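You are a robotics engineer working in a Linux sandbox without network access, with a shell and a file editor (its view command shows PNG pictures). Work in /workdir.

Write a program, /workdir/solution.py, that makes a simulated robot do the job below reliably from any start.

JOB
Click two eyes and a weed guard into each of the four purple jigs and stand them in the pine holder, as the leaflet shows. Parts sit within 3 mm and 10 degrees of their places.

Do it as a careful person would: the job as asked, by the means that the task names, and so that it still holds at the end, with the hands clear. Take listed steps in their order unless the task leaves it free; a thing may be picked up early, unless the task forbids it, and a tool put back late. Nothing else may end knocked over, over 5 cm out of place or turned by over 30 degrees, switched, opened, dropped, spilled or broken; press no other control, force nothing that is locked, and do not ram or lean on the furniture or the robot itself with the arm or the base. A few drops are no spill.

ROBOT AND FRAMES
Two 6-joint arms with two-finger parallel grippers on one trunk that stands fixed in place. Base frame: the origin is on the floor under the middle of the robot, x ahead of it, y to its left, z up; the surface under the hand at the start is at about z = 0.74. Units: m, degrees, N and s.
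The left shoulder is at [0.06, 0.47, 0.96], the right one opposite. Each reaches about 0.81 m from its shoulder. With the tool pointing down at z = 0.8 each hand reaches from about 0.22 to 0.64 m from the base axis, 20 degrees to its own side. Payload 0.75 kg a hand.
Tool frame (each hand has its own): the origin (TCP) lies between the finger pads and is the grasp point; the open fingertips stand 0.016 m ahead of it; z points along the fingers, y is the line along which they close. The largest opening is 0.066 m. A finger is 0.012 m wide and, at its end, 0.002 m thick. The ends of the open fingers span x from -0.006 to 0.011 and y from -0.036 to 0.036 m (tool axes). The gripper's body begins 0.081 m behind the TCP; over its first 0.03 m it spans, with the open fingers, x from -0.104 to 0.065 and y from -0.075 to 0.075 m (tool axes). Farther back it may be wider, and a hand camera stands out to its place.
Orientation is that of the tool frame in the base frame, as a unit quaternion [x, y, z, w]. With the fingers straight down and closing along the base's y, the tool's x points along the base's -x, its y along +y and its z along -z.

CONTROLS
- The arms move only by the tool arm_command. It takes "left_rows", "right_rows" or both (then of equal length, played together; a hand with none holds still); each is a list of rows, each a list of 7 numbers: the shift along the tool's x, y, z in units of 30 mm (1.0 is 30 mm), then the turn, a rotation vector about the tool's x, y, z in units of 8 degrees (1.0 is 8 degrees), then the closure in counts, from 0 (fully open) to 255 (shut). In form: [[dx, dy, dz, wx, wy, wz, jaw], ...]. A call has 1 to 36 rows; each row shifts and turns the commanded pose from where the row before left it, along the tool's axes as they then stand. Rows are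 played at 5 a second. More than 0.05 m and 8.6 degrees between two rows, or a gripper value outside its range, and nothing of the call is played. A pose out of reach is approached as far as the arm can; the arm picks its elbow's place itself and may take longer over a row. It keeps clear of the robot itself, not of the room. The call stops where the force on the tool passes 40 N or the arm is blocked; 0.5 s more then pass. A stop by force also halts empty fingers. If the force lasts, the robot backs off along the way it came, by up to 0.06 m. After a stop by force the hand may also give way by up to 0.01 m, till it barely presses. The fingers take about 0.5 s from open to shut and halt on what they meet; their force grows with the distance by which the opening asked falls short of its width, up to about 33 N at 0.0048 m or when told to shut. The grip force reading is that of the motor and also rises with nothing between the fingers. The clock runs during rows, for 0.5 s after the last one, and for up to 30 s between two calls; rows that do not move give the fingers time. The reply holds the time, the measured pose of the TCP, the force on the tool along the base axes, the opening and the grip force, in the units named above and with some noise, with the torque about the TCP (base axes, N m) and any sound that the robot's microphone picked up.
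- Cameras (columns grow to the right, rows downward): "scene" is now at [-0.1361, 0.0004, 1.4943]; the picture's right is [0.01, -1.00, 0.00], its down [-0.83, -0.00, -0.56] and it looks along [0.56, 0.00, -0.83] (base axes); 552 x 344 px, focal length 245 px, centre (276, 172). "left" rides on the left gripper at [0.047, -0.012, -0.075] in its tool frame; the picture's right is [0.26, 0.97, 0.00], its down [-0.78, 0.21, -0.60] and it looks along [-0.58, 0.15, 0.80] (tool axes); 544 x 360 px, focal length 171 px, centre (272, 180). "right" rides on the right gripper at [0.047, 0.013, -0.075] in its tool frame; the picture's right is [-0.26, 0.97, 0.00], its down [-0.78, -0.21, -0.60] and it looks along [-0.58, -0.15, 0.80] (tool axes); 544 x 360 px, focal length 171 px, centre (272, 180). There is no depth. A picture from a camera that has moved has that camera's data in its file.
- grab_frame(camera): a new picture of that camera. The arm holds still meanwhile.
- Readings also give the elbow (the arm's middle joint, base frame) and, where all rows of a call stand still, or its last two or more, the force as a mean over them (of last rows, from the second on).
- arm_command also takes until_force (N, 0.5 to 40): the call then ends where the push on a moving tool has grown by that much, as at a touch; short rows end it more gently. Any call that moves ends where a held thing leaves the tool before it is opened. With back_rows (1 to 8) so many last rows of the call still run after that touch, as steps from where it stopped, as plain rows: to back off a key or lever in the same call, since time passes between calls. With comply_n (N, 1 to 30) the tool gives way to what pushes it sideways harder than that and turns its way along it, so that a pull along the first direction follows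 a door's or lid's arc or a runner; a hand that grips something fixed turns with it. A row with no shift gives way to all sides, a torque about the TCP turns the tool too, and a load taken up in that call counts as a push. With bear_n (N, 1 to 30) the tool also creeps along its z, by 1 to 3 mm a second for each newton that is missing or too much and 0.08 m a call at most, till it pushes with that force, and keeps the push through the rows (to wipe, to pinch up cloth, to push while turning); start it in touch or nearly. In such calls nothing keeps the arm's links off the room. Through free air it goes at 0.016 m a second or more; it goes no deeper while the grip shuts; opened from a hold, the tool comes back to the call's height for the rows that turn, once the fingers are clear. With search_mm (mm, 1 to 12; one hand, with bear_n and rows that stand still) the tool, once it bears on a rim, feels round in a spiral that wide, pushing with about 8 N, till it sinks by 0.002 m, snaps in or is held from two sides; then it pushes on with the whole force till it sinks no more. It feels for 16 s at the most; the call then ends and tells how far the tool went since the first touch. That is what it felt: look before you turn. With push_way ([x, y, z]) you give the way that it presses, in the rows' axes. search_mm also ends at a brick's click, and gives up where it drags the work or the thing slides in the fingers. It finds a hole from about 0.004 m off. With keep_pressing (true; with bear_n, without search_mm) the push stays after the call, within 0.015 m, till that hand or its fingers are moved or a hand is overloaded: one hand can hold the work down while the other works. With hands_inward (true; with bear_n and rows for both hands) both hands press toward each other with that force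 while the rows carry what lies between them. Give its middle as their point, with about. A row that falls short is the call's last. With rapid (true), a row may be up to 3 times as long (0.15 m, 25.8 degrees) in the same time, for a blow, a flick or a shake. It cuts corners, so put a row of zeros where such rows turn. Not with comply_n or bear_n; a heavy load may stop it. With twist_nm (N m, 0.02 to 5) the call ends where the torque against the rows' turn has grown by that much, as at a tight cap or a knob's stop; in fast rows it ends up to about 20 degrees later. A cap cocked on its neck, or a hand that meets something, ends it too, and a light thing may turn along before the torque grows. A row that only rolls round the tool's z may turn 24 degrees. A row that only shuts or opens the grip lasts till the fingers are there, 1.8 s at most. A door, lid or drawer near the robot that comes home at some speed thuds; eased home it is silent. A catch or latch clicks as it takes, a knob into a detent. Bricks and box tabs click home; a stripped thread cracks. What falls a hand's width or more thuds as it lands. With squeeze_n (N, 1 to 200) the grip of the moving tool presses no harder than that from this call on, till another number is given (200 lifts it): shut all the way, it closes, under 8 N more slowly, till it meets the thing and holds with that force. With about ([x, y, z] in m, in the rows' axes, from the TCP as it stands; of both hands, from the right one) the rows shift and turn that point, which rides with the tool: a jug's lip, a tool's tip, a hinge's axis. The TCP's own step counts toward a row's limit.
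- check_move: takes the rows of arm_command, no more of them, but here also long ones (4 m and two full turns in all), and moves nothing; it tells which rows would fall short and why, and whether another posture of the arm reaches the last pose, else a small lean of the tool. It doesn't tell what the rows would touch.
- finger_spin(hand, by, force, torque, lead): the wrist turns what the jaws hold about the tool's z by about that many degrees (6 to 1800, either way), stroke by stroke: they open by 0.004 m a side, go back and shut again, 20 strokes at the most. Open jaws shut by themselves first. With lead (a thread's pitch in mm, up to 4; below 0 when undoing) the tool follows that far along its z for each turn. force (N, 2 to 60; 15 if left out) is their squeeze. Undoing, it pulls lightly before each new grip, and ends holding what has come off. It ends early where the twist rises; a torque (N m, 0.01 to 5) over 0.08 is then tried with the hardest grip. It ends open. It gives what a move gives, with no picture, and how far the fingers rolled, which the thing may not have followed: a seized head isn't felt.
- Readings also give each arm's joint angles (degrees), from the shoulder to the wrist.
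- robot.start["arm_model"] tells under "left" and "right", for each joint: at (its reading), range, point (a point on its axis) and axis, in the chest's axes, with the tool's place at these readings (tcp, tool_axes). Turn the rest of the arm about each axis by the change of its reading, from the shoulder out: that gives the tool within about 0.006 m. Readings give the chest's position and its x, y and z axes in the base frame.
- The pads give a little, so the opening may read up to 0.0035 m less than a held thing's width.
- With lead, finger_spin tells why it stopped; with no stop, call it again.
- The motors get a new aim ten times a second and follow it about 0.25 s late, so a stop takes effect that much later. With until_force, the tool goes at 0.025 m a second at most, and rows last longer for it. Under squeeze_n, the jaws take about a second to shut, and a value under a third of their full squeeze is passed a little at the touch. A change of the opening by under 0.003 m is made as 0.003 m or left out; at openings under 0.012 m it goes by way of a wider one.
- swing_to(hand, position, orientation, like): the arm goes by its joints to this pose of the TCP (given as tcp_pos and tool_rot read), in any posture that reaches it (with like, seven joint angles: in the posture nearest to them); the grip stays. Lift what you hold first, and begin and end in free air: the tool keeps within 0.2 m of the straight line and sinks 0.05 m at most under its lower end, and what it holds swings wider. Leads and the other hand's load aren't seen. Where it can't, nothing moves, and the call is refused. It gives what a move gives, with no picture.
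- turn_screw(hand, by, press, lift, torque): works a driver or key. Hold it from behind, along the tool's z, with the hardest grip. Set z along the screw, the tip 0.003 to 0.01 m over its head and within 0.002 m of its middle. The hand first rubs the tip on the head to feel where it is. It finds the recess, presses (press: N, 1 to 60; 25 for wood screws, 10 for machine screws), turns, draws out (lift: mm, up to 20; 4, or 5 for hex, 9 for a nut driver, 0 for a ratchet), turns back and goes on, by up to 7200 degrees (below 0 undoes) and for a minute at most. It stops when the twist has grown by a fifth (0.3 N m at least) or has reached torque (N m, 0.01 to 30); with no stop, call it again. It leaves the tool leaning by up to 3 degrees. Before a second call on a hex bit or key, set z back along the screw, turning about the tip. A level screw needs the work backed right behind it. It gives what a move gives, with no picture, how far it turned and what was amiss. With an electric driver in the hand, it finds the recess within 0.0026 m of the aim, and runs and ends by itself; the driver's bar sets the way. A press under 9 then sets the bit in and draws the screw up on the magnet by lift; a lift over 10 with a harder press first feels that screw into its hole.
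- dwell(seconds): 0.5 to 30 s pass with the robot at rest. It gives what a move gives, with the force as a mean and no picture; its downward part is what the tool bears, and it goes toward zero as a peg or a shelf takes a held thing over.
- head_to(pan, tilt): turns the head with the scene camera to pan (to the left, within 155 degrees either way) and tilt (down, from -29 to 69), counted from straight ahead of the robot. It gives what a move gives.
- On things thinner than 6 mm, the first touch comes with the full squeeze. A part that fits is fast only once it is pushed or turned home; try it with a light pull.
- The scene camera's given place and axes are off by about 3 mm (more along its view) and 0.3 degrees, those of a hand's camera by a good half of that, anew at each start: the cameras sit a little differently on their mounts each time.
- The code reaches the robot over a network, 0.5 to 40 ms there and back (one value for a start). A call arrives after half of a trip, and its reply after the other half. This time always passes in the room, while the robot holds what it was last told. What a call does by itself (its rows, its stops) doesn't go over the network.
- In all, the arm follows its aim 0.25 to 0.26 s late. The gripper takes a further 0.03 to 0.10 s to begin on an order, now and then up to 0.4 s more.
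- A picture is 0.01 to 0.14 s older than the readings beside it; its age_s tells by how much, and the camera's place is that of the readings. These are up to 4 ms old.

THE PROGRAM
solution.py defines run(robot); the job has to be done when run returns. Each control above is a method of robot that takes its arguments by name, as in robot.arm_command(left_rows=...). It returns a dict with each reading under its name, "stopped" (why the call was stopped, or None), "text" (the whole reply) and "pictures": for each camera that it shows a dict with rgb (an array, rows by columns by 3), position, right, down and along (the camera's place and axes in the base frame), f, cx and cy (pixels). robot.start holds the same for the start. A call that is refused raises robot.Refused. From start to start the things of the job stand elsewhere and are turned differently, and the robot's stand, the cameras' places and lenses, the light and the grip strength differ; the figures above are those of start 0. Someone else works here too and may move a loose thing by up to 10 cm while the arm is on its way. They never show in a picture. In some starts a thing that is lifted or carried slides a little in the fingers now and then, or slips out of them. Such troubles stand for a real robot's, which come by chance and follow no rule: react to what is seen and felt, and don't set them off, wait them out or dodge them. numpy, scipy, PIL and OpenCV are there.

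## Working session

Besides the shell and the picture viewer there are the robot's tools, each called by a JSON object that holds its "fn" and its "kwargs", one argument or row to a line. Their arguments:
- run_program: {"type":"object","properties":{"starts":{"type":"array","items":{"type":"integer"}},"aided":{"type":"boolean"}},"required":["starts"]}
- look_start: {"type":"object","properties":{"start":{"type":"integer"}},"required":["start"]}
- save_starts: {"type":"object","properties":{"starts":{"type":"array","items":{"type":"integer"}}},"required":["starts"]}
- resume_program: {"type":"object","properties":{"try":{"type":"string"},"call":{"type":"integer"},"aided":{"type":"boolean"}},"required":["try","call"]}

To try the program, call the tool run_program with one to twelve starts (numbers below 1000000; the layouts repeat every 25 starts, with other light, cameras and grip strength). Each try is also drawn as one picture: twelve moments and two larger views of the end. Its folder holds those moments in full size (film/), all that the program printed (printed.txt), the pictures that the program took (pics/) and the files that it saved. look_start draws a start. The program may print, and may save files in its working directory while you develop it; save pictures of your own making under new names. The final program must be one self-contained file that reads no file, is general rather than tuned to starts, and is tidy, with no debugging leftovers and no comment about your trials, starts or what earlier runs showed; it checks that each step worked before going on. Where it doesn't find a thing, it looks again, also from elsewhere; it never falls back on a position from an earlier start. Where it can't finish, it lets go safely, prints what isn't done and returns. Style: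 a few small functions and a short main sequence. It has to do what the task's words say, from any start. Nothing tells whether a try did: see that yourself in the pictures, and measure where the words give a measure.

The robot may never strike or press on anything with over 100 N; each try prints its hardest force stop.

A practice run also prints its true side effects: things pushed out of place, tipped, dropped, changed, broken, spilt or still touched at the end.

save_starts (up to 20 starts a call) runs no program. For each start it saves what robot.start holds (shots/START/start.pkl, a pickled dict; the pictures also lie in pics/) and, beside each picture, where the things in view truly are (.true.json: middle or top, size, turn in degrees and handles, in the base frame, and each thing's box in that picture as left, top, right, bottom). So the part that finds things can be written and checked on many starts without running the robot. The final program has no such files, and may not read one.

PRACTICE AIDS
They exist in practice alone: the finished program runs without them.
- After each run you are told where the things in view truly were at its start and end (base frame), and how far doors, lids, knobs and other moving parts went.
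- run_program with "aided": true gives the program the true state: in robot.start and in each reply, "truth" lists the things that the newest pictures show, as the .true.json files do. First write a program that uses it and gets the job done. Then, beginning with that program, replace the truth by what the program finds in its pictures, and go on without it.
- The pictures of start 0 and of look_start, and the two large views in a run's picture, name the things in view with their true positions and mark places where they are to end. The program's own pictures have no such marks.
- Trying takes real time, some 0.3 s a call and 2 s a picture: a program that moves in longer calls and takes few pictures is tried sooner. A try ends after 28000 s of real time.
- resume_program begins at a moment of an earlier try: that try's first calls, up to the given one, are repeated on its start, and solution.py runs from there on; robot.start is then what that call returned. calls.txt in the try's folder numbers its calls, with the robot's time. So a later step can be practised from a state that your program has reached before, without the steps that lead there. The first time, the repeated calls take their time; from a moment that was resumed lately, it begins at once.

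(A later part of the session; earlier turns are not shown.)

{"fn": "run_program", "kwargs": {
  "starts": [213,218,220,222,223,224,226,228,231,235,239,244],
  "aided": false
}}

```text
start 213: the program ran to its end; ended at 1948 s after 1427 calls; force stops 3, the hardest at 40 N; side effects: none; picture: runs/036_start213/film.png
truly, at the start (base frame, m): pine jig holder middle [0.52, 0.021, 0.756], turned 150.0 degrees; musky jig middle [0.476, 0.337, 0.764], turned -79.0 degrees; musky jig middle [0.519, 0.338, 0.764], turned -84.0 degrees; musky jig middle [0.568, 0.351, 0.764], turned -77.0 degrees; musky jig middle [0.611, 0.352, 0.764], turned -82.0 degrees; stem eye middle [0.421, -0.202, 0.763], turned -83.0 degrees; stem eye middle [0.475, -0.196, 0.763], turned -83.0 degrees; long weed guard middle [0.544, -0.182, 0.785], turned -83.0 degrees; stem eye middle [0.426, -0.242, 0.763], turned -83.0 degrees; stem eye middle [0.48, -0.236, 0.763], turned -83.0 degrees; long weed guard middle [0.549, -0.225, 0.785], turned -83.0 degrees; stem eye middle [0.43, -0.282, 0.763], turned -83.0 degrees; stem eye middle [0.485, -0.275, 0.763], turned -83.0 degrees; long weed guard middle [0.555, -0.269, 0.785], turned -83.0 degrees; stem eye middle [0.435, -0.321, 0.763], turned -83.0 degrees; stem eye middle [0.489, -0.315, 0.763], turned -83.0 degrees
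truly, at the end (base frame, m): pine jig holder middle [0.52, 0.021, 0.756], turned 150.0 degrees; musky jig middle [0.547, -0.001, 0.779], turned -119.0 degrees; musky jig middle [0.608, -0.037, 0.779], turned -120.0 degrees; musky jig middle [0.487, 0.033, 0.779], turned -119.0 degrees; musky jig middle [0.425, 0.07, 0.779], turned -120.0 degrees; stem eye middle [0.496, 0.067, 0.771], turned -119.0 degrees; long weed guard middle [0.49, 0.037, 0.795], turned -140.0 degrees; stem eye middle [0.434, 0.104, 0.771], turned -120.0 degrees; long weed guard middle [0.427, 0.074, 0.795], turned -136.0 degrees; jig board middle [0.536, 0.347, 0.747], turned -81.0 degrees; eye and guard board middle [0.491, -0.255, 0.752], turned -83.0 degrees; towel tray middle [0.535, -0.707, 0.751], turned -90.0 degrees
A step failed: a thing is not where it was expected
A step failed: the right arm was stopped: stopped in row 23 (right hand): the force on the tool passed its limit at 40 N (the readings are from after the stop); the commanded pose is now the measured one
A step failed: a thing is not where it was expected
All four jigs stand in the holder with their eyes and guards.
calls 1427

start 218: the program ran to its end; ended at 1753 s after 1312 calls; force stops 0; side effects: none; picture: runs/036_start218/film.png
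truly, at the start (base frame, m): pine jig holder middle [0.522, 0.027, 0.756], turned -159.0 degrees; musky jig middle [0.48, 0.359, 0.764], turned -100.0 degrees; musky jig middle [0.522, 0.345, 0.764], turned -105.0 degrees; musky jig middle [0.571, 0.34, 0.764], turned -98.0 degrees; musky jig middle [0.613, 0.326, 0.764], turned -103.0 degrees; stem eye middle [0.462, -0.256, 0.763], turned -62.0 degrees; long weed guard middle [0.57, -0.191, 0.785], turned -62.0 degrees; long weed guard middle [0.59, -0.23, 0.785], turned -62.0 degrees; long weed guard middle [0.611, -0.269, 0.785], turned -62.0 degrees; long weed guard middle [0.632, -0.307, 0.785], turned -62.0 degrees; eye and guard board middle [0.548, -0.278, 0.752], turned -62.0 degrees; jig board middle [0.54, 0.347, 0.747], turned -102.0 degrees
truly, at the end (base frame, m): pine jig holder middle [0.522, 0.027, 0.756], turned -159.0 degrees; musky jig middle [0.623, 0.058, 0.779], turned -69.0 degrees; musky jig middle [0.557, 0.033, 0.779], turned -70.0 degrees; musky jig middle [0.492, 0.008, 0.779], turned -68.0 degrees; musky jig middle [0.426, -0.016, 0.779], turned -69.0 degrees; long weed guard middle [0.621, 0.063, 0.795], turned -164.0 degrees; long weed guard middle [0.556, 0.038, 0.795], turned -151.0 degrees; stem eye middle [0.488, 0.043, 0.771], turned -68.0 degrees; stem eye middle [0.471, 0.037, 0.771], turned -68.0 degrees; long weed guard middle [0.491, 0.012, 0.795], turned -151.0 degrees; stem eye middle [0.422, 0.019, 0.771], turned -69.0 degrees; long weed guard middle [0.424, -0.012, 0.795], turned -154.0 degrees; jig board middle [0.54, 0.347, 0.747], turned -102.0 degrees; eye and guard board middle [0.55, -0.277, 0.752], turned -62.0 degrees; towel tray middle [0.535, -0.707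, 0.751], turned -90.0 degrees; jig leaflet middle [0.817, 0.144, 0.873], turned -83.0 degrees
All four jigs stand in the holder with their eyes and guards.
calls 1312

start 220: the program ran to its end; ended at 1567 s after 1080 calls; force stops 0; side effects: none; picture: runs/036_start220/film.png
truly, at the start (base frame, m): pine jig holder middle [0.495, 0.13, 0.756], turned 171.0 degrees; musky jig middle [0.378, 0.354, 0.764], turned -88.0 degrees; musky jig middle [0.421, 0.349, 0.764], turned -93.0 degrees; musky jig middle [0.471, 0.355, 0.764], turned -86.0 degrees; musky jig middle [0.515, 0.35, 0.764], turned -91.0 degrees; stem eye middle [0.41, -0.166, 0.763], turned -87.0 degrees; stem eye middle [0.465, -0.163, 0.763], turned -87.0 degrees; long weed guard middle [0.535, -0.154, 0.785], turned -87.0 degrees; stem eye middle [0.412, -0.206, 0.763], turned -87.0 degrees; stem eye middle [0.467, -0.203, 0.763], turned -87.0 degrees; long weed guard middle [0.537, -0.198, 0.785], turned -87.0 degrees; stem eye middle [0.414, -0.245, 0.763], turned -87.0 degrees; stem eye middle [0.469, -0.243, 0.763], turned -87.0 degrees; long weed guard middle [0.539, -0.242, 0.785], turned -87.0 degrees; stem eye middle [0.416, -0.285, 0.763], turned -87.0 degrees; stem eye middle [0.47, -0.283, 0.763], turned -87.0 degrees
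truly, at the end (base frame, m): pine jig holder middle [0.495, 0.13, 0.756], turned 171.0 degrees; musky jig middle [0.598, 0.106, 0.779], turned -99.0 degrees; musky jig middle [0.527, 0.118, 0.779], turned -99.0 degrees; musky jig middle [0.459, 0.129, 0.779], turned -99.0 degrees; musky jig middle [0.39, 0.14, 0.779], turned -99.0 degrees; stem eye middle [0.594, 0.141, 0.771], turned -99.0 degrees; long weed guard middle [0.598, 0.11, 0.795], turned -148.0 degrees; stem eye middle [0.524, 0.153, 0.771], turned -99.0 degrees; long weed guard middle [0.528, 0.123, 0.795], turned -146.0 degrees; stem eye middle [0.473, 0.161, 0.771], turned -99.0 degrees; stem eye middle [0.455, 0.164, 0.771], turned -99.0 degrees; long weed guard middle [0.459, 0.133, 0.795], turned -141.0 degrees; stem eye middle [0.404, 0.172, 0.771], turned -99.0 degrees; stem eye middle [0.386, 0.175, 0.771], turned -99.0 degrees; long weed guard middle [0.391, 0.144, 0.795], turned -116.0 degrees; jig board middle [0.439, 0.355, 0.747], turned -90.0 degrees
All four jigs stand in the holder with their eyes and guards.
calls 1080

start 222: the program ran to its end; ended at 2911 s after 2204 calls; force stops 0; side effects: none; picture: runs/036_start222/film.png
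truly, at the start (base frame, m): pine jig holder middle [0.531, 0.029, 0.756], turned -18.0 degrees; musky jig middle [0.501, 0.269, 0.764], turned -77.0 degrees; musky jig middle [0.545, 0.272, 0.764], turned -82.0 degrees; musky jig middle [0.593, 0.286, 0.764], turned -75.0 degrees; musky jig middle [0.636, 0.29, 0.764], turned -80.0 degrees; stem eye middle [0.478, -0.21, 0.763], turned -78.0 degrees; stem eye middle [0.486, -0.249, 0.763], turned -78.0 degrees; stem eye middle [0.494, -0.288, 0.763], turned -78.0 degrees; stem eye middle [0.502, -0.327, 0.763], turned -78.0 degrees; jig board middle [0.561, 0.281, 0.747], turned -79.0 degrees; eye and guard board middle [0.554, -0.255, 0.752], turned -78.0 degrees
truly, at the end (base frame, m): pine jig holder middle [0.531, 0.029, 0.756], turned -18.0 degrees; musky jig middle [0.632, 0.004, 0.779], turned 73.0 degrees; musky jig middle [0.565, 0.025, 0.779], turned 71.0 degrees; musky jig middle [0.434, 0.067, 0.779], turned 71.0 degrees; musky jig middle [0.499, 0.044, 0.779], turned 71.0 degrees; stem eye middle [0.613, -0.026, 0.771], turned 73.0 degrees; stem eye middle [0.545, -0.005, 0.771], turned 71.0 degrees; long weed guard middle [0.563, 0.021, 0.795], turned 26.0 degrees; stem eye middle [0.431, 0.032, 0.771], turned 71.0 degrees; long weed guard middle [0.432, 0.063, 0.795], turned 135.0 degrees; stem eye middle [0.479, 0.015, 0.771], turned 71.0 degrees; long weed guard middle [0.497, 0.04, 0.794], turned 6.0 degrees; jig board middle [0.561, 0.281, 0.747], turned -79.0 degrees; eye and guard board middle [0.564, -0.247, 0.752], turned -75.0 degrees; towel tray middle [0.535, -0.707, 0.751], turned -90.0 degrees
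A step failed: the guard does not click in
A step failed: the guard does not click in
A step failed: the guard does not click in
All four jigs stand in the holder with their eyes and guards.
calls 2204

start 223: the program ran to its end; ended at 2589 s after 1811 calls; force stops 2, the hardest at 40 N; side effects: wj eye a4 on the floor; picture: runs/036_start223/film.png
truly, at the start (base frame, m): pine jig holder middle [0.501, 0.039, 0.756], turned 76.0 degrees; musky jig middle [0.485, 0.378, 0.764], turned -88.0 degrees; musky jig middle [0.529, 0.373, 0.764], turned -93.0 degrees; musky jig middle [0.578, 0.378, 0.764], turned -86.0 degrees; musky jig middle [0.622, 0.373, 0.764], turned -91.0 degrees; stem eye middle [0.475, -0.238, 0.763], turned -76.0 degrees; stem eye middle [0.484, -0.277, 0.763], turned -76.0 degrees; eye and guard board middle [0.552, -0.281, 0.752], turned -76.0 degrees; jig board middle [0.546, 0.378, 0.747], turned -90.0 degrees
truly, at the end (base frame, m): pine jig holder middle [0.501, 0.039, 0.756], turned 76.0 degrees; musky jig middle [0.522, 0.14, 0.779], turned 165.0 degrees; musky jig middle [0.504, 0.074, 0.779], turned 165.0 degrees; musky jig middle [0.488, 0.005, 0.779], turned 168.0 degrees; musky jig middle [0.497, 0.569, 0.749], turned 0.0 degrees; stem eye middle [0.553, 0.123, 0.771], turned 165.0 degrees; stem eye middle [0.558, 0.14, 0.771], turned 165.0 degrees; long weed guard middle [0.527, 0.139, 0.795], turned 117.0 degrees; stem eye middle [0.539, 0.074, 0.771], turned 165.0 degrees; long weed guard middle [0.508, 0.073, 0.795], turned 123.0 degrees; long weed guard middle [0.492, 0.004, 0.795], turned 126.0 degrees; stem eye middle [0.462, 0.577, 0.759], turned -72.0 degrees; long weed guard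 middle [0.597, -0.348, 0.785], turned -84.0 degrees; jig board middle [0.546, 0.378, 0.747], turned -90.0 degrees; eye and guard board middle [0.53, -0.29, 0.752], turned -83.0 degrees; towel tray middle [0.535, -0.707, 0.751], turned -90.0 degrees
A step failed: a thing has slid in the fingers
A step failed: the left eye has come out again
A step failed: there is no room for the fingers
A step failed: there is no room for the fingers
A step failed: a thing is not where it was expected
A step failed: the left arm was stopped: stopped in row 8 (left hand): the held thing left the tool; the commanded pose is now the measured one
A step failed: the right eye does not click in
A step failed: the right arm was stopped: stopped in row 14 (right hand): the held thing left the tool; the commanded pose is now the measured one
A step failed: the loose eye is not in sight
A step failed: the loose eye is not in sight
A step failed: the loose eye is not in sight
A step failed: the loose eye is not in sight
A step failed: the loose eye is not in sight
A step failed: the loose eye is not in sight
A step failed: the loose eye is not in sight
A step failed: the loose eye is not in sight
A step failed: the loose eye is not in sight
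A step failed: the loose eye is not in sight
A step failed: the loose eye is not in sight
A step failed: the loose eye is not in sight
A step failed: the loose eye is not in sight
A step failed: the loose eye is not in sight
A step failed: the loose eye is not in sight
A dropped eye cannot be picked up
A step failed: no eye is left
A step failed: the left arm was stopped: stopped in row 8 (left hand): the force on the tool passed its limit at 40 N (the readings are from after the stop); the commanded pose is now the measured one
A step failed: the left arm was stopped: stopped in row 16 (left hand): the force on the tool passed its limit at 40 N (the readings are from after the stop); the commanded pose is now the measured one
Not done: 1 jigs are not finished and in the holder; 3 of those in it are not checked.
calls 1811

start 224: the program ran to its end; ended at 1815 s after 1340 calls; force stops 0; side effects: none; picture: runs/036_start224/film.png
truly, at the start (base frame, m): pine jig holder middle [0.532, 0.054, 0.756], turned -151.0 degrees; musky jig middle [0.429, 0.321, 0.764], turned -80.0 degrees; musky jig middle [0.472, 0.322, 0.764], turned -85.0 degrees; musky jig middle [0.521, 0.334, 0.764], turned -78.0 degrees; musky jig middle [0.564, 0.335, 0.764], turned -83.0 degrees; stem eye middle [0.436, -0.232, 0.763], turned -113.0 degrees; long weed guard middle [0.551, -0.282, 0.785], turned -113.0 degrees; stem eye middle [0.421, -0.269, 0.763], turned -113.0 degrees; stem eye middle [0.472, -0.29, 0.763], turned -113.0 degrees; eye and guard board middle [0.504, -0.239, 0.752], turned -113.0 degrees; jig board middle [0.488, 0.33, 0.747], turned -82.0 degrees
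truly, at the end (base frame, m): pine jig holder middle [0.532, 0.054, 0.756], turned -151.0 degrees; musky jig middle [0.626, 0.099, 0.779], turned -61.0 degrees; musky jig middle [0.565, 0.065, 0.779], turned -63.0 degrees; musky jig middle [0.444, -0.003, 0.779], turned -62.0 degrees; musky jig middle [0.504, 0.031, 0.779], turned -61.0 degrees; long weed guard middle [0.623, 0.103, 0.795], turned -126.0 degrees; stem eye middle [0.542, 0.092, 0.771], turned -63.0 degrees; long weed guard middle [0.563, 0.07, 0.795], turned -130.0 degrees; stem eye middle [0.435, 0.032, 0.771], turned -62.0 degrees; long weed guard middle [0.441, 0.001, 0.795], turned -134.0 degrees; stem eye middle [0.479, 0.057, 0.771], turned -61.0 degrees; long weed guard middle [0.502, 0.035, 0.795], turned -109.0 degrees; jig board middle [0.488, 0.33, 0.747], turned -82.0 degrees; eye and guard board middle [0.502, -0.24, 0.752], turned -112.0 degrees; towel tray middle [0.535, -0.707, 0.751], turned -90.0 degrees
All four jigs stand in the holder with their eyes and guards.
calls 1340

start 226: the program ran to its end; ended at 1590 s after 1123 calls; force stops 0; side effects: none; picture: runs/036_start226/film.png
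truly, at the start (base frame, m): pine jig holder middle [0.487, 0.022, 0.756], turned -119.0 degrees; musky jig middle [0.39, 0.328, 0.764], turned -91.0 degrees; musky jig middle [0.433, 0.321, 0.764], turned -96.0 degrees; musky jig middle [0.483, 0.324, 0.764], turned -89.0 degrees; musky jig middle [0.526, 0.317, 0.764], turned -94.0 degrees; stem eye middle [0.376, -0.213, 0.763], turned -91.0 degrees; stem eye middle [0.431, -0.214, 0.763], turned -91.0 degrees; stem eye middle [0.376, -0.253, 0.763], turned -91.0 degrees; stem eye middle [0.431, -0.254, 0.763], turned -91.0 degrees; stem eye middle [0.376, -0.293, 0.763], turned -91.0 degrees; stem eye middle [0.431, -0.294, 0.763], turned -91.0 degrees; long weed guard middle [0.5, -0.297, 0.785], turned -91.0 degrees; stem eye middle [0.375, -0.333, 0.763], turned -91.0 degrees; stem eye middle [0.43, -0.334, 0.763], turned -91.0 degrees; eye and guard board middle [0.441, -0.274, 0.752], turned -91.0 degrees; jig board middle [0.451, 0.326, 0.747], turned -93.0 degrees
truly, at the end (base frame, m): pine jig holder middle [0.487, 0.022, 0.756], turned -119.0 degrees; musky jig middle [0.545, 0.11, 0.779], turned -30.0 degrees; musky jig middle [0.511, 0.05, 0.779], turned -29.0 degrees; musky jig middle [0.473, -0.012, 0.779], turned -29.0 degrees; musky jig middle [0.44, -0.072, 0.779], turned -29.0 degrees; long weed guard middle [0.507, 0.052, 0.795], turned -70.0 degrees; stem eye middle [0.447, 0.012, 0.771], turned -29.0 degrees; stem eye middle [0.439, -0.004, 0.771], turned -29.0 degrees; long weed guard middle [0.469, -0.01, 0.795], turned -44.0 degrees; stem eye middle [0.414, -0.047, 0.771], turned -29.0 degrees; long weed guard middle [0.436, -0.07, 0.795], turned -45.0 degrees; jig board middle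 [0.451, 0.326, 0.747], turned -93.0 degrees; eye and guard board middle [0.439, -0.279, 0.752], turned -90.0 degrees; towel tray middle [0.485, -0.707, 0.751], turned -90.0 degrees
All four jigs stand in the holder with their eyes and guards.
calls 1123

start 228: the program ran to its end; ended at 2133 s after 1525 calls; force stops 0; side effects: none; picture: runs/036_start228/film.png
truly, at the start (base frame, m): pine jig holder middle [0.477, 0.034, 0.756], turned 42.0 degrees; musky jig middle [0.412, 0.337, 0.764], turned -80.0 degrees; musky jig middle [0.455, 0.338, 0.764], turned -85.0 degrees; musky jig middle [0.504, 0.35, 0.764], turned -78.0 degrees; musky jig middle [0.548, 0.351, 0.764], turned -83.0 degrees; stem eye middle [0.423, -0.181, 0.763], turned -111.0 degrees; long weed guard middle [0.542, -0.221, 0.785], turned -111.0 degrees; stem eye middle [0.409, -0.218, 0.763], turned -111.0 degrees; stem eye middle [0.46, -0.238, 0.763], turned -111.0 degrees; stem eye middle [0.394, -0.255, 0.763], turned -111.0 degrees; stem eye middle [0.445, -0.275, 0.763], turned -111.0 degrees; long weed guard middle [0.51, -0.303, 0.785], turned -111.0 degrees; stem eye middle [0.379, -0.292, 0.763], turned -111.0 degrees; stem eye middle [0.431, -0.313, 0.763], turned -111.0 degrees; long weed guard middle [0.494, -0.344, 0.785], turned -111.0 degrees; eye and guard board middle [0.462, -0.26, 0.752], turned -111.0 degrees
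truly, at the end (base frame, m): pine jig holder middle [0.477, 0.034, 0.756], turned 42.0 degrees; musky jig middle [0.551, 0.11, 0.779], turned 132.0 degrees; musky jig middle [0.499, 0.063, 0.779], turned 133.0 degrees; musky jig middle [0.447, 0.016, 0.779], turned 131.0 degrees; musky jig middle [0.395, -0.032, 0.779], turned 132.0 degrees; stem eye middle [0.425, -0.051, 0.771], turned 132.0 degrees; long weed guard middle [0.398, -0.036, 0.795], turned 89.0 degrees; jig board middle [0.472, 0.346, 0.747], turned -82.0 degrees; eye and guard board middle [0.461, -0.262, 0.752], turned -112.0 degrees; towel tray middle [0.485, -0.707, 0.751], turned -90.0 degrees
A step failed: the right eye does not click in
All four jigs stand in the holder with their eyes and guards.
calls 1525

start 231: the program ran to its end; ended at 1761 s after 1167 calls; force stops 0; side effects: none; picture: runs/036_start231/film.png
truly, at the start (base frame, m): pine jig holder middle [0.611, 0.048, 0.756], turned 77.0 degrees; musky jig middle [0.473, 0.377, 0.764], turned -112.0 degrees; musky jig middle [0.51, 0.355, 0.764], turned -117.0 degrees; musky jig middle [0.558, 0.339, 0.764], turned -110.0 degrees; musky jig middle [0.595, 0.317, 0.764], turned -115.0 degrees; stem eye middle [0.466, -0.233, 0.763], turned -84.0 degrees; long weed guard middle [0.59, -0.215, 0.785], turned -84.0 degrees; stem eye middle [0.471, -0.273, 0.763], turned -84.0 degrees; long weed guard middle [0.595, -0.258, 0.785], turned -84.0 degrees; stem eye middle [0.475, -0.313, 0.763], turned -84.0 degrees; long weed guard middle [0.599, -0.302, 0.785], turned -84.0 degrees; stem eye middle [0.479, -0.353, 0.763], turned -84.0 degrees; long weed guard middle [0.604, -0.346, 0.785], turned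 -84.0 degrees; eye and guard board middle [0.537, -0.286, 0.752], turned -84.0 degrees
truly, at the end (base frame, m): pine jig holder middle [0.611, 0.048, 0.756], turned 77.0 degrees; musky jig middle [0.597, 0.016, 0.779], turned 168.0 degrees; musky jig middle [0.613, 0.085, 0.779], turned 168.0 degrees; musky jig middle [0.628, 0.152, 0.779], turned 168.0 degrees; musky jig middle [0.581, -0.054, 0.779], turned 166.0 degrees; stem eye middle [0.629, -0.001, 0.771], turned 168.0 degrees; stem eye middle [0.633, 0.017, 0.771], turned 168.0 degrees; long weed guard middle [0.602, 0.015, 0.795], turned 121.0 degrees; stem eye middle [0.644, 0.069, 0.771], turned 168.0 degrees; long weed guard middle [0.617, 0.084, 0.795], turned 132.0 degrees; stem eye middle [0.659, 0.136, 0.771], turned 168.0 degrees; long weed guard middle [0.632, 0.151, 0.795], turned 131.0 degrees; stem eye middle [0.613, -0.071, 0.771], turned 166.0 degrees; long weed guard middle [0.586, -0.055, 0.795], turned 156.0 degrees; jig board middle [0.528, 0.353, 0.747], turned -114.0 degrees; eye and guard board middle [0.538, -0.287, 0.752], turned -84.0 degrees
A step failed: the jig does not stand right
All four jigs stand in the holder with their eyes and guards.
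calls 1167

start 235: the program ran to its end; ended at 1814 s after 1316 calls; force stops 0; side effects: none; picture: runs/036_start235/film.png
truly, at the start (base frame, m): pine jig holder middle [0.526, 0.011, 0.756], turned 126.0 degrees; musky jig middle [0.51, 0.395, 0.764], turned -88.0 degrees; musky jig middle [0.553, 0.391, 0.764], turned -93.0 degrees; musky jig middle [0.603, 0.396, 0.764], turned -86.0 degrees; musky jig middle [0.646, 0.392, 0.764], turned -91.0 degrees; stem eye middle [0.435, -0.203, 0.763], turned -92.0 degrees; stem eye middle [0.49, -0.206, 0.763], turned -92.0 degrees; long weed guard middle [0.56, -0.202, 0.785], turned -92.0 degrees; stem eye middle [0.433, -0.243, 0.763], turned -92.0 degrees; stem eye middle [0.488, -0.246, 0.763], turned -92.0 degrees; stem eye middle [0.432, -0.283, 0.763], turned -92.0 degrees; stem eye middle [0.487, -0.286, 0.763], turned -92.0 degrees; long weed guard middle [0.557, -0.29, 0.785], turned -92.0 degrees; stem eye middle [0.43, -0.323, 0.763], turned -92.0 degrees; stem eye middle [0.485, -0.325, 0.763], turned -92.0 degrees; long weed guard middle [0.555, -0.334, 0.785], turned -92.0 degrees
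truly, at the end (base frame, m): pine jig holder middle [0.526, 0.011, 0.756], turned 126.0 degrees; musky jig middle [0.584, -0.077, 0.779], turned -144.0 degrees; musky jig middle [0.542, -0.021, 0.779], turned -144.0 degrees; musky jig middle [0.502, 0.035, 0.779], turned -144.0 degrees; musky jig middle [0.458, 0.092, 0.779], turned -143.0 degrees; long weed guard middle [0.588, -0.075, 0.795], turned 168.0 degrees; stem eye middle [0.564, 0.006, 0.771], turned -144.0 degrees; long weed guard middle [0.546, -0.019, 0.795], turned 177.0 degrees; stem eye middle [0.524, 0.062, 0.771], turned -144.0 degrees; long weed guard middle [0.505, 0.037, 0.795], turned 177.0 degrees; stem eye middle [0.48, 0.12, 0.771], turned -143.0 degrees; long weed guard middle [0.462, 0.095, 0.795], turned -153.0 degrees; jig board middle [0.57, 0.396, 0.747], turned -90.0 degrees; eye and guard board middle [0.499, -0.266, 0.752], turned -92.0 degrees; towel tray middle [0.535, -0.707, 0.751], turned -90.0 degrees
All four jigs stand in the holder with their eyes and guards.
calls 1316

start 239: the program ran to its end; ended at 1704 s after 1227 calls; force stops 0; side effects: none; picture: runs/036_start239/film.png
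truly, at the start (base frame, m): pine jig holder middle [0.548, 0.063, 0.756], turned -83.0 degrees; musky jig middle [0.453, 0.376, 0.764], turned -95.0 degrees; musky jig middle [0.495, 0.367, 0.764], turned -100.0 degrees; musky jig middle [0.545, 0.366, 0.764], turned -93.0 degrees; musky jig middle [0.588, 0.356, 0.764], turned -98.0 degrees; stem eye middle [0.424, -0.195, 0.763], turned -83.0 degrees; stem eye middle [0.478, -0.188, 0.763], turned -83.0 degrees; long weed guard middle [0.547, -0.172, 0.785], turned -83.0 degrees; stem eye middle [0.429, -0.234, 0.763], turned -83.0 degrees; stem eye middle [0.483, -0.227, 0.763], turned -83.0 degrees; long weed guard middle [0.552, -0.216, 0.785], turned -83.0 degrees; stem eye middle [0.434, -0.274, 0.763], turned -83.0 degrees; stem eye middle [0.489, -0.267, 0.763], turned -83.0 degrees; long weed guard middle [0.558, -0.26, 0.785], turned -83.0 degrees; stem eye middle [0.439, -0.314, 0.763], turned -83.0 degrees; long weed guard middle [0.564, -0.303, 0.785], turned -83.0 degrees
truly, at the end (base frame, m): pine jig holder middle [0.548, 0.063, 0.756], turned -83.0 degrees; musky jig middle [0.561, 0.027, 0.779], turned 8.0 degrees; musky jig middle [0.541, 0.167, 0.779], turned 7.0 degrees; musky jig middle [0.55, 0.097, 0.779], turned 7.0 degrees; musky jig middle [0.566, -0.04, 0.779], turned 8.0 degrees; stem eye middle [0.531, -0.036, 0.771], turned -172.0 degrees; long weed guard middle [0.562, -0.041, 0.795], turned -8.0 degrees; jig board middle [0.513, 0.37, 0.747], turned -97.0 degrees; eye and guard board middle [0.496, -0.248, 0.752], turned -83.0 degrees; towel tray middle [0.485, -0.707, 0.751], turned -90.0 degrees
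All four jigs stand in the holder with their eyes and guards.
calls 1227

start 244: the program ran to its end; ended at 1859 s after 1283 calls; force stops 0; side effects: none; picture: runs/036_start244/film.png
truly, at the start (base frame, m): pine jig holder middle [0.427, 0.103, 0.756], turned 23.0 degrees; musky jig middle [0.355, 0.42, 0.764], turned -70.0 degrees; musky jig middle [0.398, 0.429, 0.764], turned -75.0 degrees; musky jig middle [0.444, 0.449, 0.764], turned -68.0 degrees; musky jig middle [0.487, 0.458, 0.764], turned -73.0 degrees; stem eye middle [0.354, -0.101, 0.763], turned -103.0 degrees; stem eye middle [0.407, -0.114, 0.763], turned -103.0 degrees; long weed guard middle [0.477, -0.124, 0.785], turned -103.0 degrees; stem eye middle [0.345, -0.14, 0.763], turned -103.0 degrees; stem eye middle [0.398, -0.152, 0.763], turned -103.0 degrees; long weed guard middle [0.467, -0.166, 0.785], turned -103.0 degrees; stem eye middle [0.335, -0.179, 0.763], turned -103.0 degrees; stem eye middle [0.389, -0.191, 0.763], turned -103.0 degrees; long weed guard middle [0.457, -0.209, 0.785], turned -103.0 degrees; stem eye middle [0.326, -0.218, 0.763], turned -103.0 degrees; stem eye middle [0.38, -0.23, 0.763], turned -103.0 degrees
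truly, at the end (base frame, m): pine jig holder middle [0.427, 0.103, 0.756], turned 23.0 degrees; musky jig middle [0.393, 0.095, 0.779], turned 114.0 degrees; musky jig middle [0.523, 0.15, 0.779], turned 114.0 degrees; musky jig middle [0.328, 0.068, 0.779], turned 114.0 degrees; musky jig middle [0.458, 0.123, 0.779], turned 114.0 degrees; stem eye middle [0.415, 0.067, 0.771], turned 114.0 degrees; long weed guard middle [0.395, 0.091, 0.795], turned 49.0 degrees; stem eye middle [0.528, 0.115, 0.771], turned 114.0 degrees; long weed guard middle [0.525, 0.146, 0.795], turned 51.0 degrees; stem eye middle [0.464, 0.088, 0.771], turned 114.0 degrees; long weed guard middle [0.46, 0.119, 0.795], turned 72.0 degrees; jig board middle [0.413, 0.439, 0.747], turned -72.0 degrees; towel tray middle [0.435, -0.607, 0.751], turned -90.0 degrees; jig leaflet middle [0.729, 0.192, 0.873], turned -87.0 degrees; eye and guard board middle [0.401, -0.176, 0.752], turned -103.0 degrees
All four jigs stand in the holder with their eyes and guards.
calls 1283
```

```bash
cd /workdir; for s in 213 218 220 222 223 224 226 228 231 235 239 244; do echo == $s; python sm.py 036_start$s | grep -E "EXC|regain|thud|pop|stopp|LOST|alias" | grep -v fetch_stray | sed -E 's/guard 0\.[0-9]+ \[[^]]*\] \[[^]]*\]/g/g' | cut -c1-250; done
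```

```text
== 213
257 stand:right al2 sc0.19 in0.73  EXC Trouble('a thing is not where it was expected')
482 take_over:left al0 sc9.00 in9.00  484:['stopped in row 23 (right hand): the force on the tool passed its limit at 40 N (the readings are from af 485:['stopped (right hand): the force on the tool passed its limit at 40 N (the readings are from aft
677 stand:right al3 sc0.11 in0.68  EXC Trouble('a thing is not where it was expected')
== 218
== 220
== 222
43 fit:right,left eye al4 sc0.74 in0.73 d26 l-3.1 f20* 64:['heard: pop'] fitted 0.74 0.07 heard: snapheard: popheard: snap
208 fit:right,guard al16 sc0.11 in0.69 d14 l4.0 f14|d78 l-2.2 f29|d13 l4.6 f13|d14 l4.8 f13|d77 l-2.1 f26 g EXC Trouble('the guard does not click in')
1176 fit:right,guard al22 sc0.12 in0.68 d78 l-2.6 f25|d13 l3.8 f10|d14 l3.8 f12|d14 l4.2 f9|d79 l-2.7 f26 EXC Trouble('the guard does not click in')
1288 fit:right,guard al21 sc0.49 in0.70 d14 l3.3 f13|d14 l3.8 f11|d14 l4.0 f14|d14 l4.6 f13|d79 l-2.5 f29|d78 l-2.7 f26 EXC Trouble('the guard does not click in')
== 223
245 take_over:left al3 sc0.14 in0.31  regain 0.31 0.76 [1.7 6.9]
329 fit:right,left eye al0 sc0.77 in0.76  EXC Trouble('a thing has slid in the fingers')
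1103 fit:right,left eye al4 sc0.81 in0.72 d34 l-2.1 f20* 1127:['heard: pop'] fitted 0.86 0.04 heard: snapheard: pop EXC Trouble('the left eye has come out again') 1132:['heard: thud']
1288 put_away:right al7 sc0.10 in0.56  EXC Trouble('a thing is not where it was expected')
1317 fit:right,left eye al0 sc9.00 in9.00  1318:['heard: thud', 'stopped in row 8 (left hand): the held thing left the tool; the commanded pose is now th EXC Trouble('the left arm was stopped: stopped in row 8 (left hand): the held thing left t LOST 
1344 fit:right,right eye al44 sc0.78 in0.56 d14 l4.5 f15|d14 l4.3 f16|d14 l3.9 f14|d14 l4.6 f14|d14 l4.2 f15|d15 l4.3 f16|d14 l9.1 f17|d15 l9.8 f18|d14 l5.0 f15|d14 l8.8 f18|d15 l5.0 f16|d13 l4.0 f15|d14 l9.0 f18|d15 l9.8 f19|d14 l5.0 f16|d14 l4.9 f1
1788 lay_down:left al0 sc9.00 in9.00  1789:['stopped in row 8 (left hand): the force on the tool passed its limit at 40 N (the readings are from aft EXC Trouble('the left arm was stopped: stopped in row 8 (left hand): the force on the tool
1793 lay_down:left al0 sc9.00 in9.00  lay [444. 606. 756.] [   8. -100.   -1.] 0.00 1796:['stopped in row 16 (left hand): the force on the tool passed its limit at 40 N (the readings are from af EXC Trouble('the left arm was stopped: stopped in row 1
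== 224
== 226
== 228
1202 fit:right,right eye al8 sc0.16 in0.17 d14 l0.9 f13|d74 l-5.7 f37 regain 0.17 0.65 [ 2.8 29.7] EXC Trouble('the right eye does not click in')
== 231
557 check_berth: al0 sc0.71 in9.00  view 0.84 0.87 [-2, 5, 8] view 0.71 0.84 [3, 0, 7] stands [ 2.  -1.4  0.6  1.2 -3.7  4.9] EXC Trouble('the jig does not stand right')
== 235
== 239
== 244
```

```bash
cd /workdir && ls && wc -l src/*.py && cat src/z_main.py
```

```text
arm.py
build.py
bun.py
dev.py
e1.py
ed.py
ex.py
fake.py
jm.py
lay2.py
lg.py
mk.py
mont.py
old
pics
plt.py
pp.py
runs
sh.py
shots
sm.py
solution.py
sr.py
src
start0
stray.py
t1.py
t2.py
t3.py
t4.py
t5.py
tail.py
trk.py
vis.py
  112 src/a_geo.py
  209 src/b_arm.py
  137 src/c_shapes.py
  232 src/d_vis.py
   61 src/e_survey.py
  146 src/f_rig.py
  811 src/g_skills.py
  149 src/z_main.py
 1857 total
# ---------------------------------------------------------------- the job

MOST_STEPS, MOST_TROUBLES, MOST_ATTEMPTS, MOST_SEARCHES = 200, 40, 5, 15


def pass_toward(rig, arm, grip):
    """Pass the jig to the other hand, as the next step to this arm having it in this grip."""
    giver = rig.jig_hand
    jig = giver.load
    between = sorted((neck_grip(roll) for roll in (35, -35, 0)), key=lambda neck: -clearance(neck, jig.grip))
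    if "guard" in jig.fitted:
        between.append(guard_grip(SEATS["guard"], -np.copysign(155, inv(jig.pose)[1, 3]), 20))
    between += [head_grip(eye) for eye in EYES]
    for count in (1, 3) if giver is arm else (0, 2):
        for way in permutations(between, count):
            chain = [jig.grip, *way, grip]
            if min(map(clearance, chain, chain[1:])) > 0.0025:
                return take_over(rig, rig.other(giver), chain[1])
    lay_down(rig, giver)


def retrieve(rig):
    """Take the next step toward a part that is astray being ready for use again."""
    rig.survey()
    name, place = rig.strays[0].name, rig.likeliest_place(rig.strays[0])
    arm = handier(rig, place, rig.right)
    if max(rig.attempts, len(rig.searched)) >= MOST_SEARCHES:
        print("A dropped", name, "cannot be picked up")
        rig.strays, rig.searched, rig.attempts = rig.strays[1:], [], 0
    elif arm is rig.jig_hand:
        free = min(set(EYES) - arm.load.fitted, default=EYES[0])
        pass_toward(rig, rig.other(arm), neck_grip(0) if arm is rig.left else head_grip(free))
    else:
        put_away(rig, arm)
        fetch_stray(rig, arm, name, place)
        if not (name == "guard" and arm is rig.right and 0 < slant(arm.load.pose)[0] < 78):
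            put_away(rig, arm)


def assemble(rig, jig):
    """Take the next step toward the eyes and then the guard being in the jig."""
    missing = [place for place in SEATS if place not in jig.fitted]
    place = jig.grip.name if jig.grip.name in missing else missing[0]
    name, sides = ("guard", EYES) if place == "guard" else ("eye", [place])
    part = rig.right.load
    if rig.jig_hand is not rig.left or jig.grip.name not in sides or rig.left.needs_new_grip:
        pass_toward(rig, rig.left, head_grip(sides[-1]))
    elif part is None and not rig.stock[name]:
        raise Stuck(f"no {name} is left")
    elif part is None:
        fetch_part(rig, rig.right, name)
    elif part.name != name or rig.right.needs_new_grip:
        put_away(rig, rig.right)
    else:
        fit(rig, rig.right, place)


def shelve(rig, hand):
    """Take the next step toward the finished jig standing in the holder."""
    grip, arm, berth = rig.plan = rig.plan or plan_standing(rig)
    if hand is arm and hand.load.grip is grip and not hand.needs_new_grip:
        stand(rig, arm, berth)
    else:
        pass_toward(rig, arm, grip)


def advance(rig):
    """Take the next step of the job; True when it is done."""
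    hand = rig.jig_hand
    hopeless = [arm for arm in rig.arms if arm.load and arm.load.attempts >= MOST_ATTEMPTS]
    if hopeless:
        lay_down(rig, hopeless[0])
    elif rig.dropped:
        fetch_jig(rig)
    elif rig.strays:
        retrieve(rig)
    elif hand and len(hand.load.fitted) < len(SEATS):
        assemble(rig, hand.load)
    elif hand:
        shelve(rig, hand)
    elif rig.unchecked:
        check_berth(rig, min(rig.unchecked))
    else:
        fetch_jig(rig)
    return len(rig.standing) == len(BERTHS) and not rig.unchecked


def clear_hands(rig):
    """Lay down what is still held and take the hands away."""
    for arm in rig.arms:
        if arm.load:
            lay_down(rig, arm)
        rig.park(arm)
    return True


def recover(rig):
    """Get the hands free after a step that failed, and look at the table anew."""
    rig.plan, rig.upset = None, False
    for arm in rig.arms:
        if arm.has_lost_load:
            note("LOST", arm.name, arm.load.name)
            rig.lose(arm.load.name, arm.load.fitted, arm.tool[:3, 3])
            rig.unchecked, arm.load = set(rig.standing), None
    for arm in rig.arms:
        if arm.engaged:
            arm.engaged = False
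            arm.observe(0.02)
            try:
                arm.move(way_out(rig, arm), pace=8)
            except OutOfReach:
                arm.follow(through([arm.q, arm.in_the_open]))
    rig.survey()


def way_out(rig, arm):
    """The tool pose that takes a hand away from its work: a jig goes up, a part back along its stem."""
    if arm is rig.jig_hand:
        return shift(z=HOVER) @ arm.tool
    if arm.load:
        return arm.tool @ arm.load.pose @ shift(z=HOVER) @ inv(arm.load.pose)
    return arm.tool @ shift(z=-50)


def persist(rig, next_step, most_troubles):
    """Take steps until one tells that all is done, recovering from those that fail."""
    for _ in range(MOST_STEPS):
        try:
            if rig.upset:
                recover(rig)
            if next_step(rig):
                return True
        except (Trouble, rig.robot.Refused) as trouble:
            print("A step failed:", trouble)
            rig.upset, most_troubles = True, most_troubles - 1
            if most_troubles == 0 or isinstance(trouble, Stuck):
                break
    return False


def run(robot):
    rig = Rig(robot)
    done = persist(rig, advance, MOST_TROUBLES)
    persist(rig, clear_hands, 4)
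    if done:
        print("All four jigs stand in the holder with their eyes and guards.")
    else:
        print("Not done:", len(BERTHS) - len(rig.standing), "jigs are not finished and in the holder;",
              len(rig.unchecked), "of those in it are not checked.")
```

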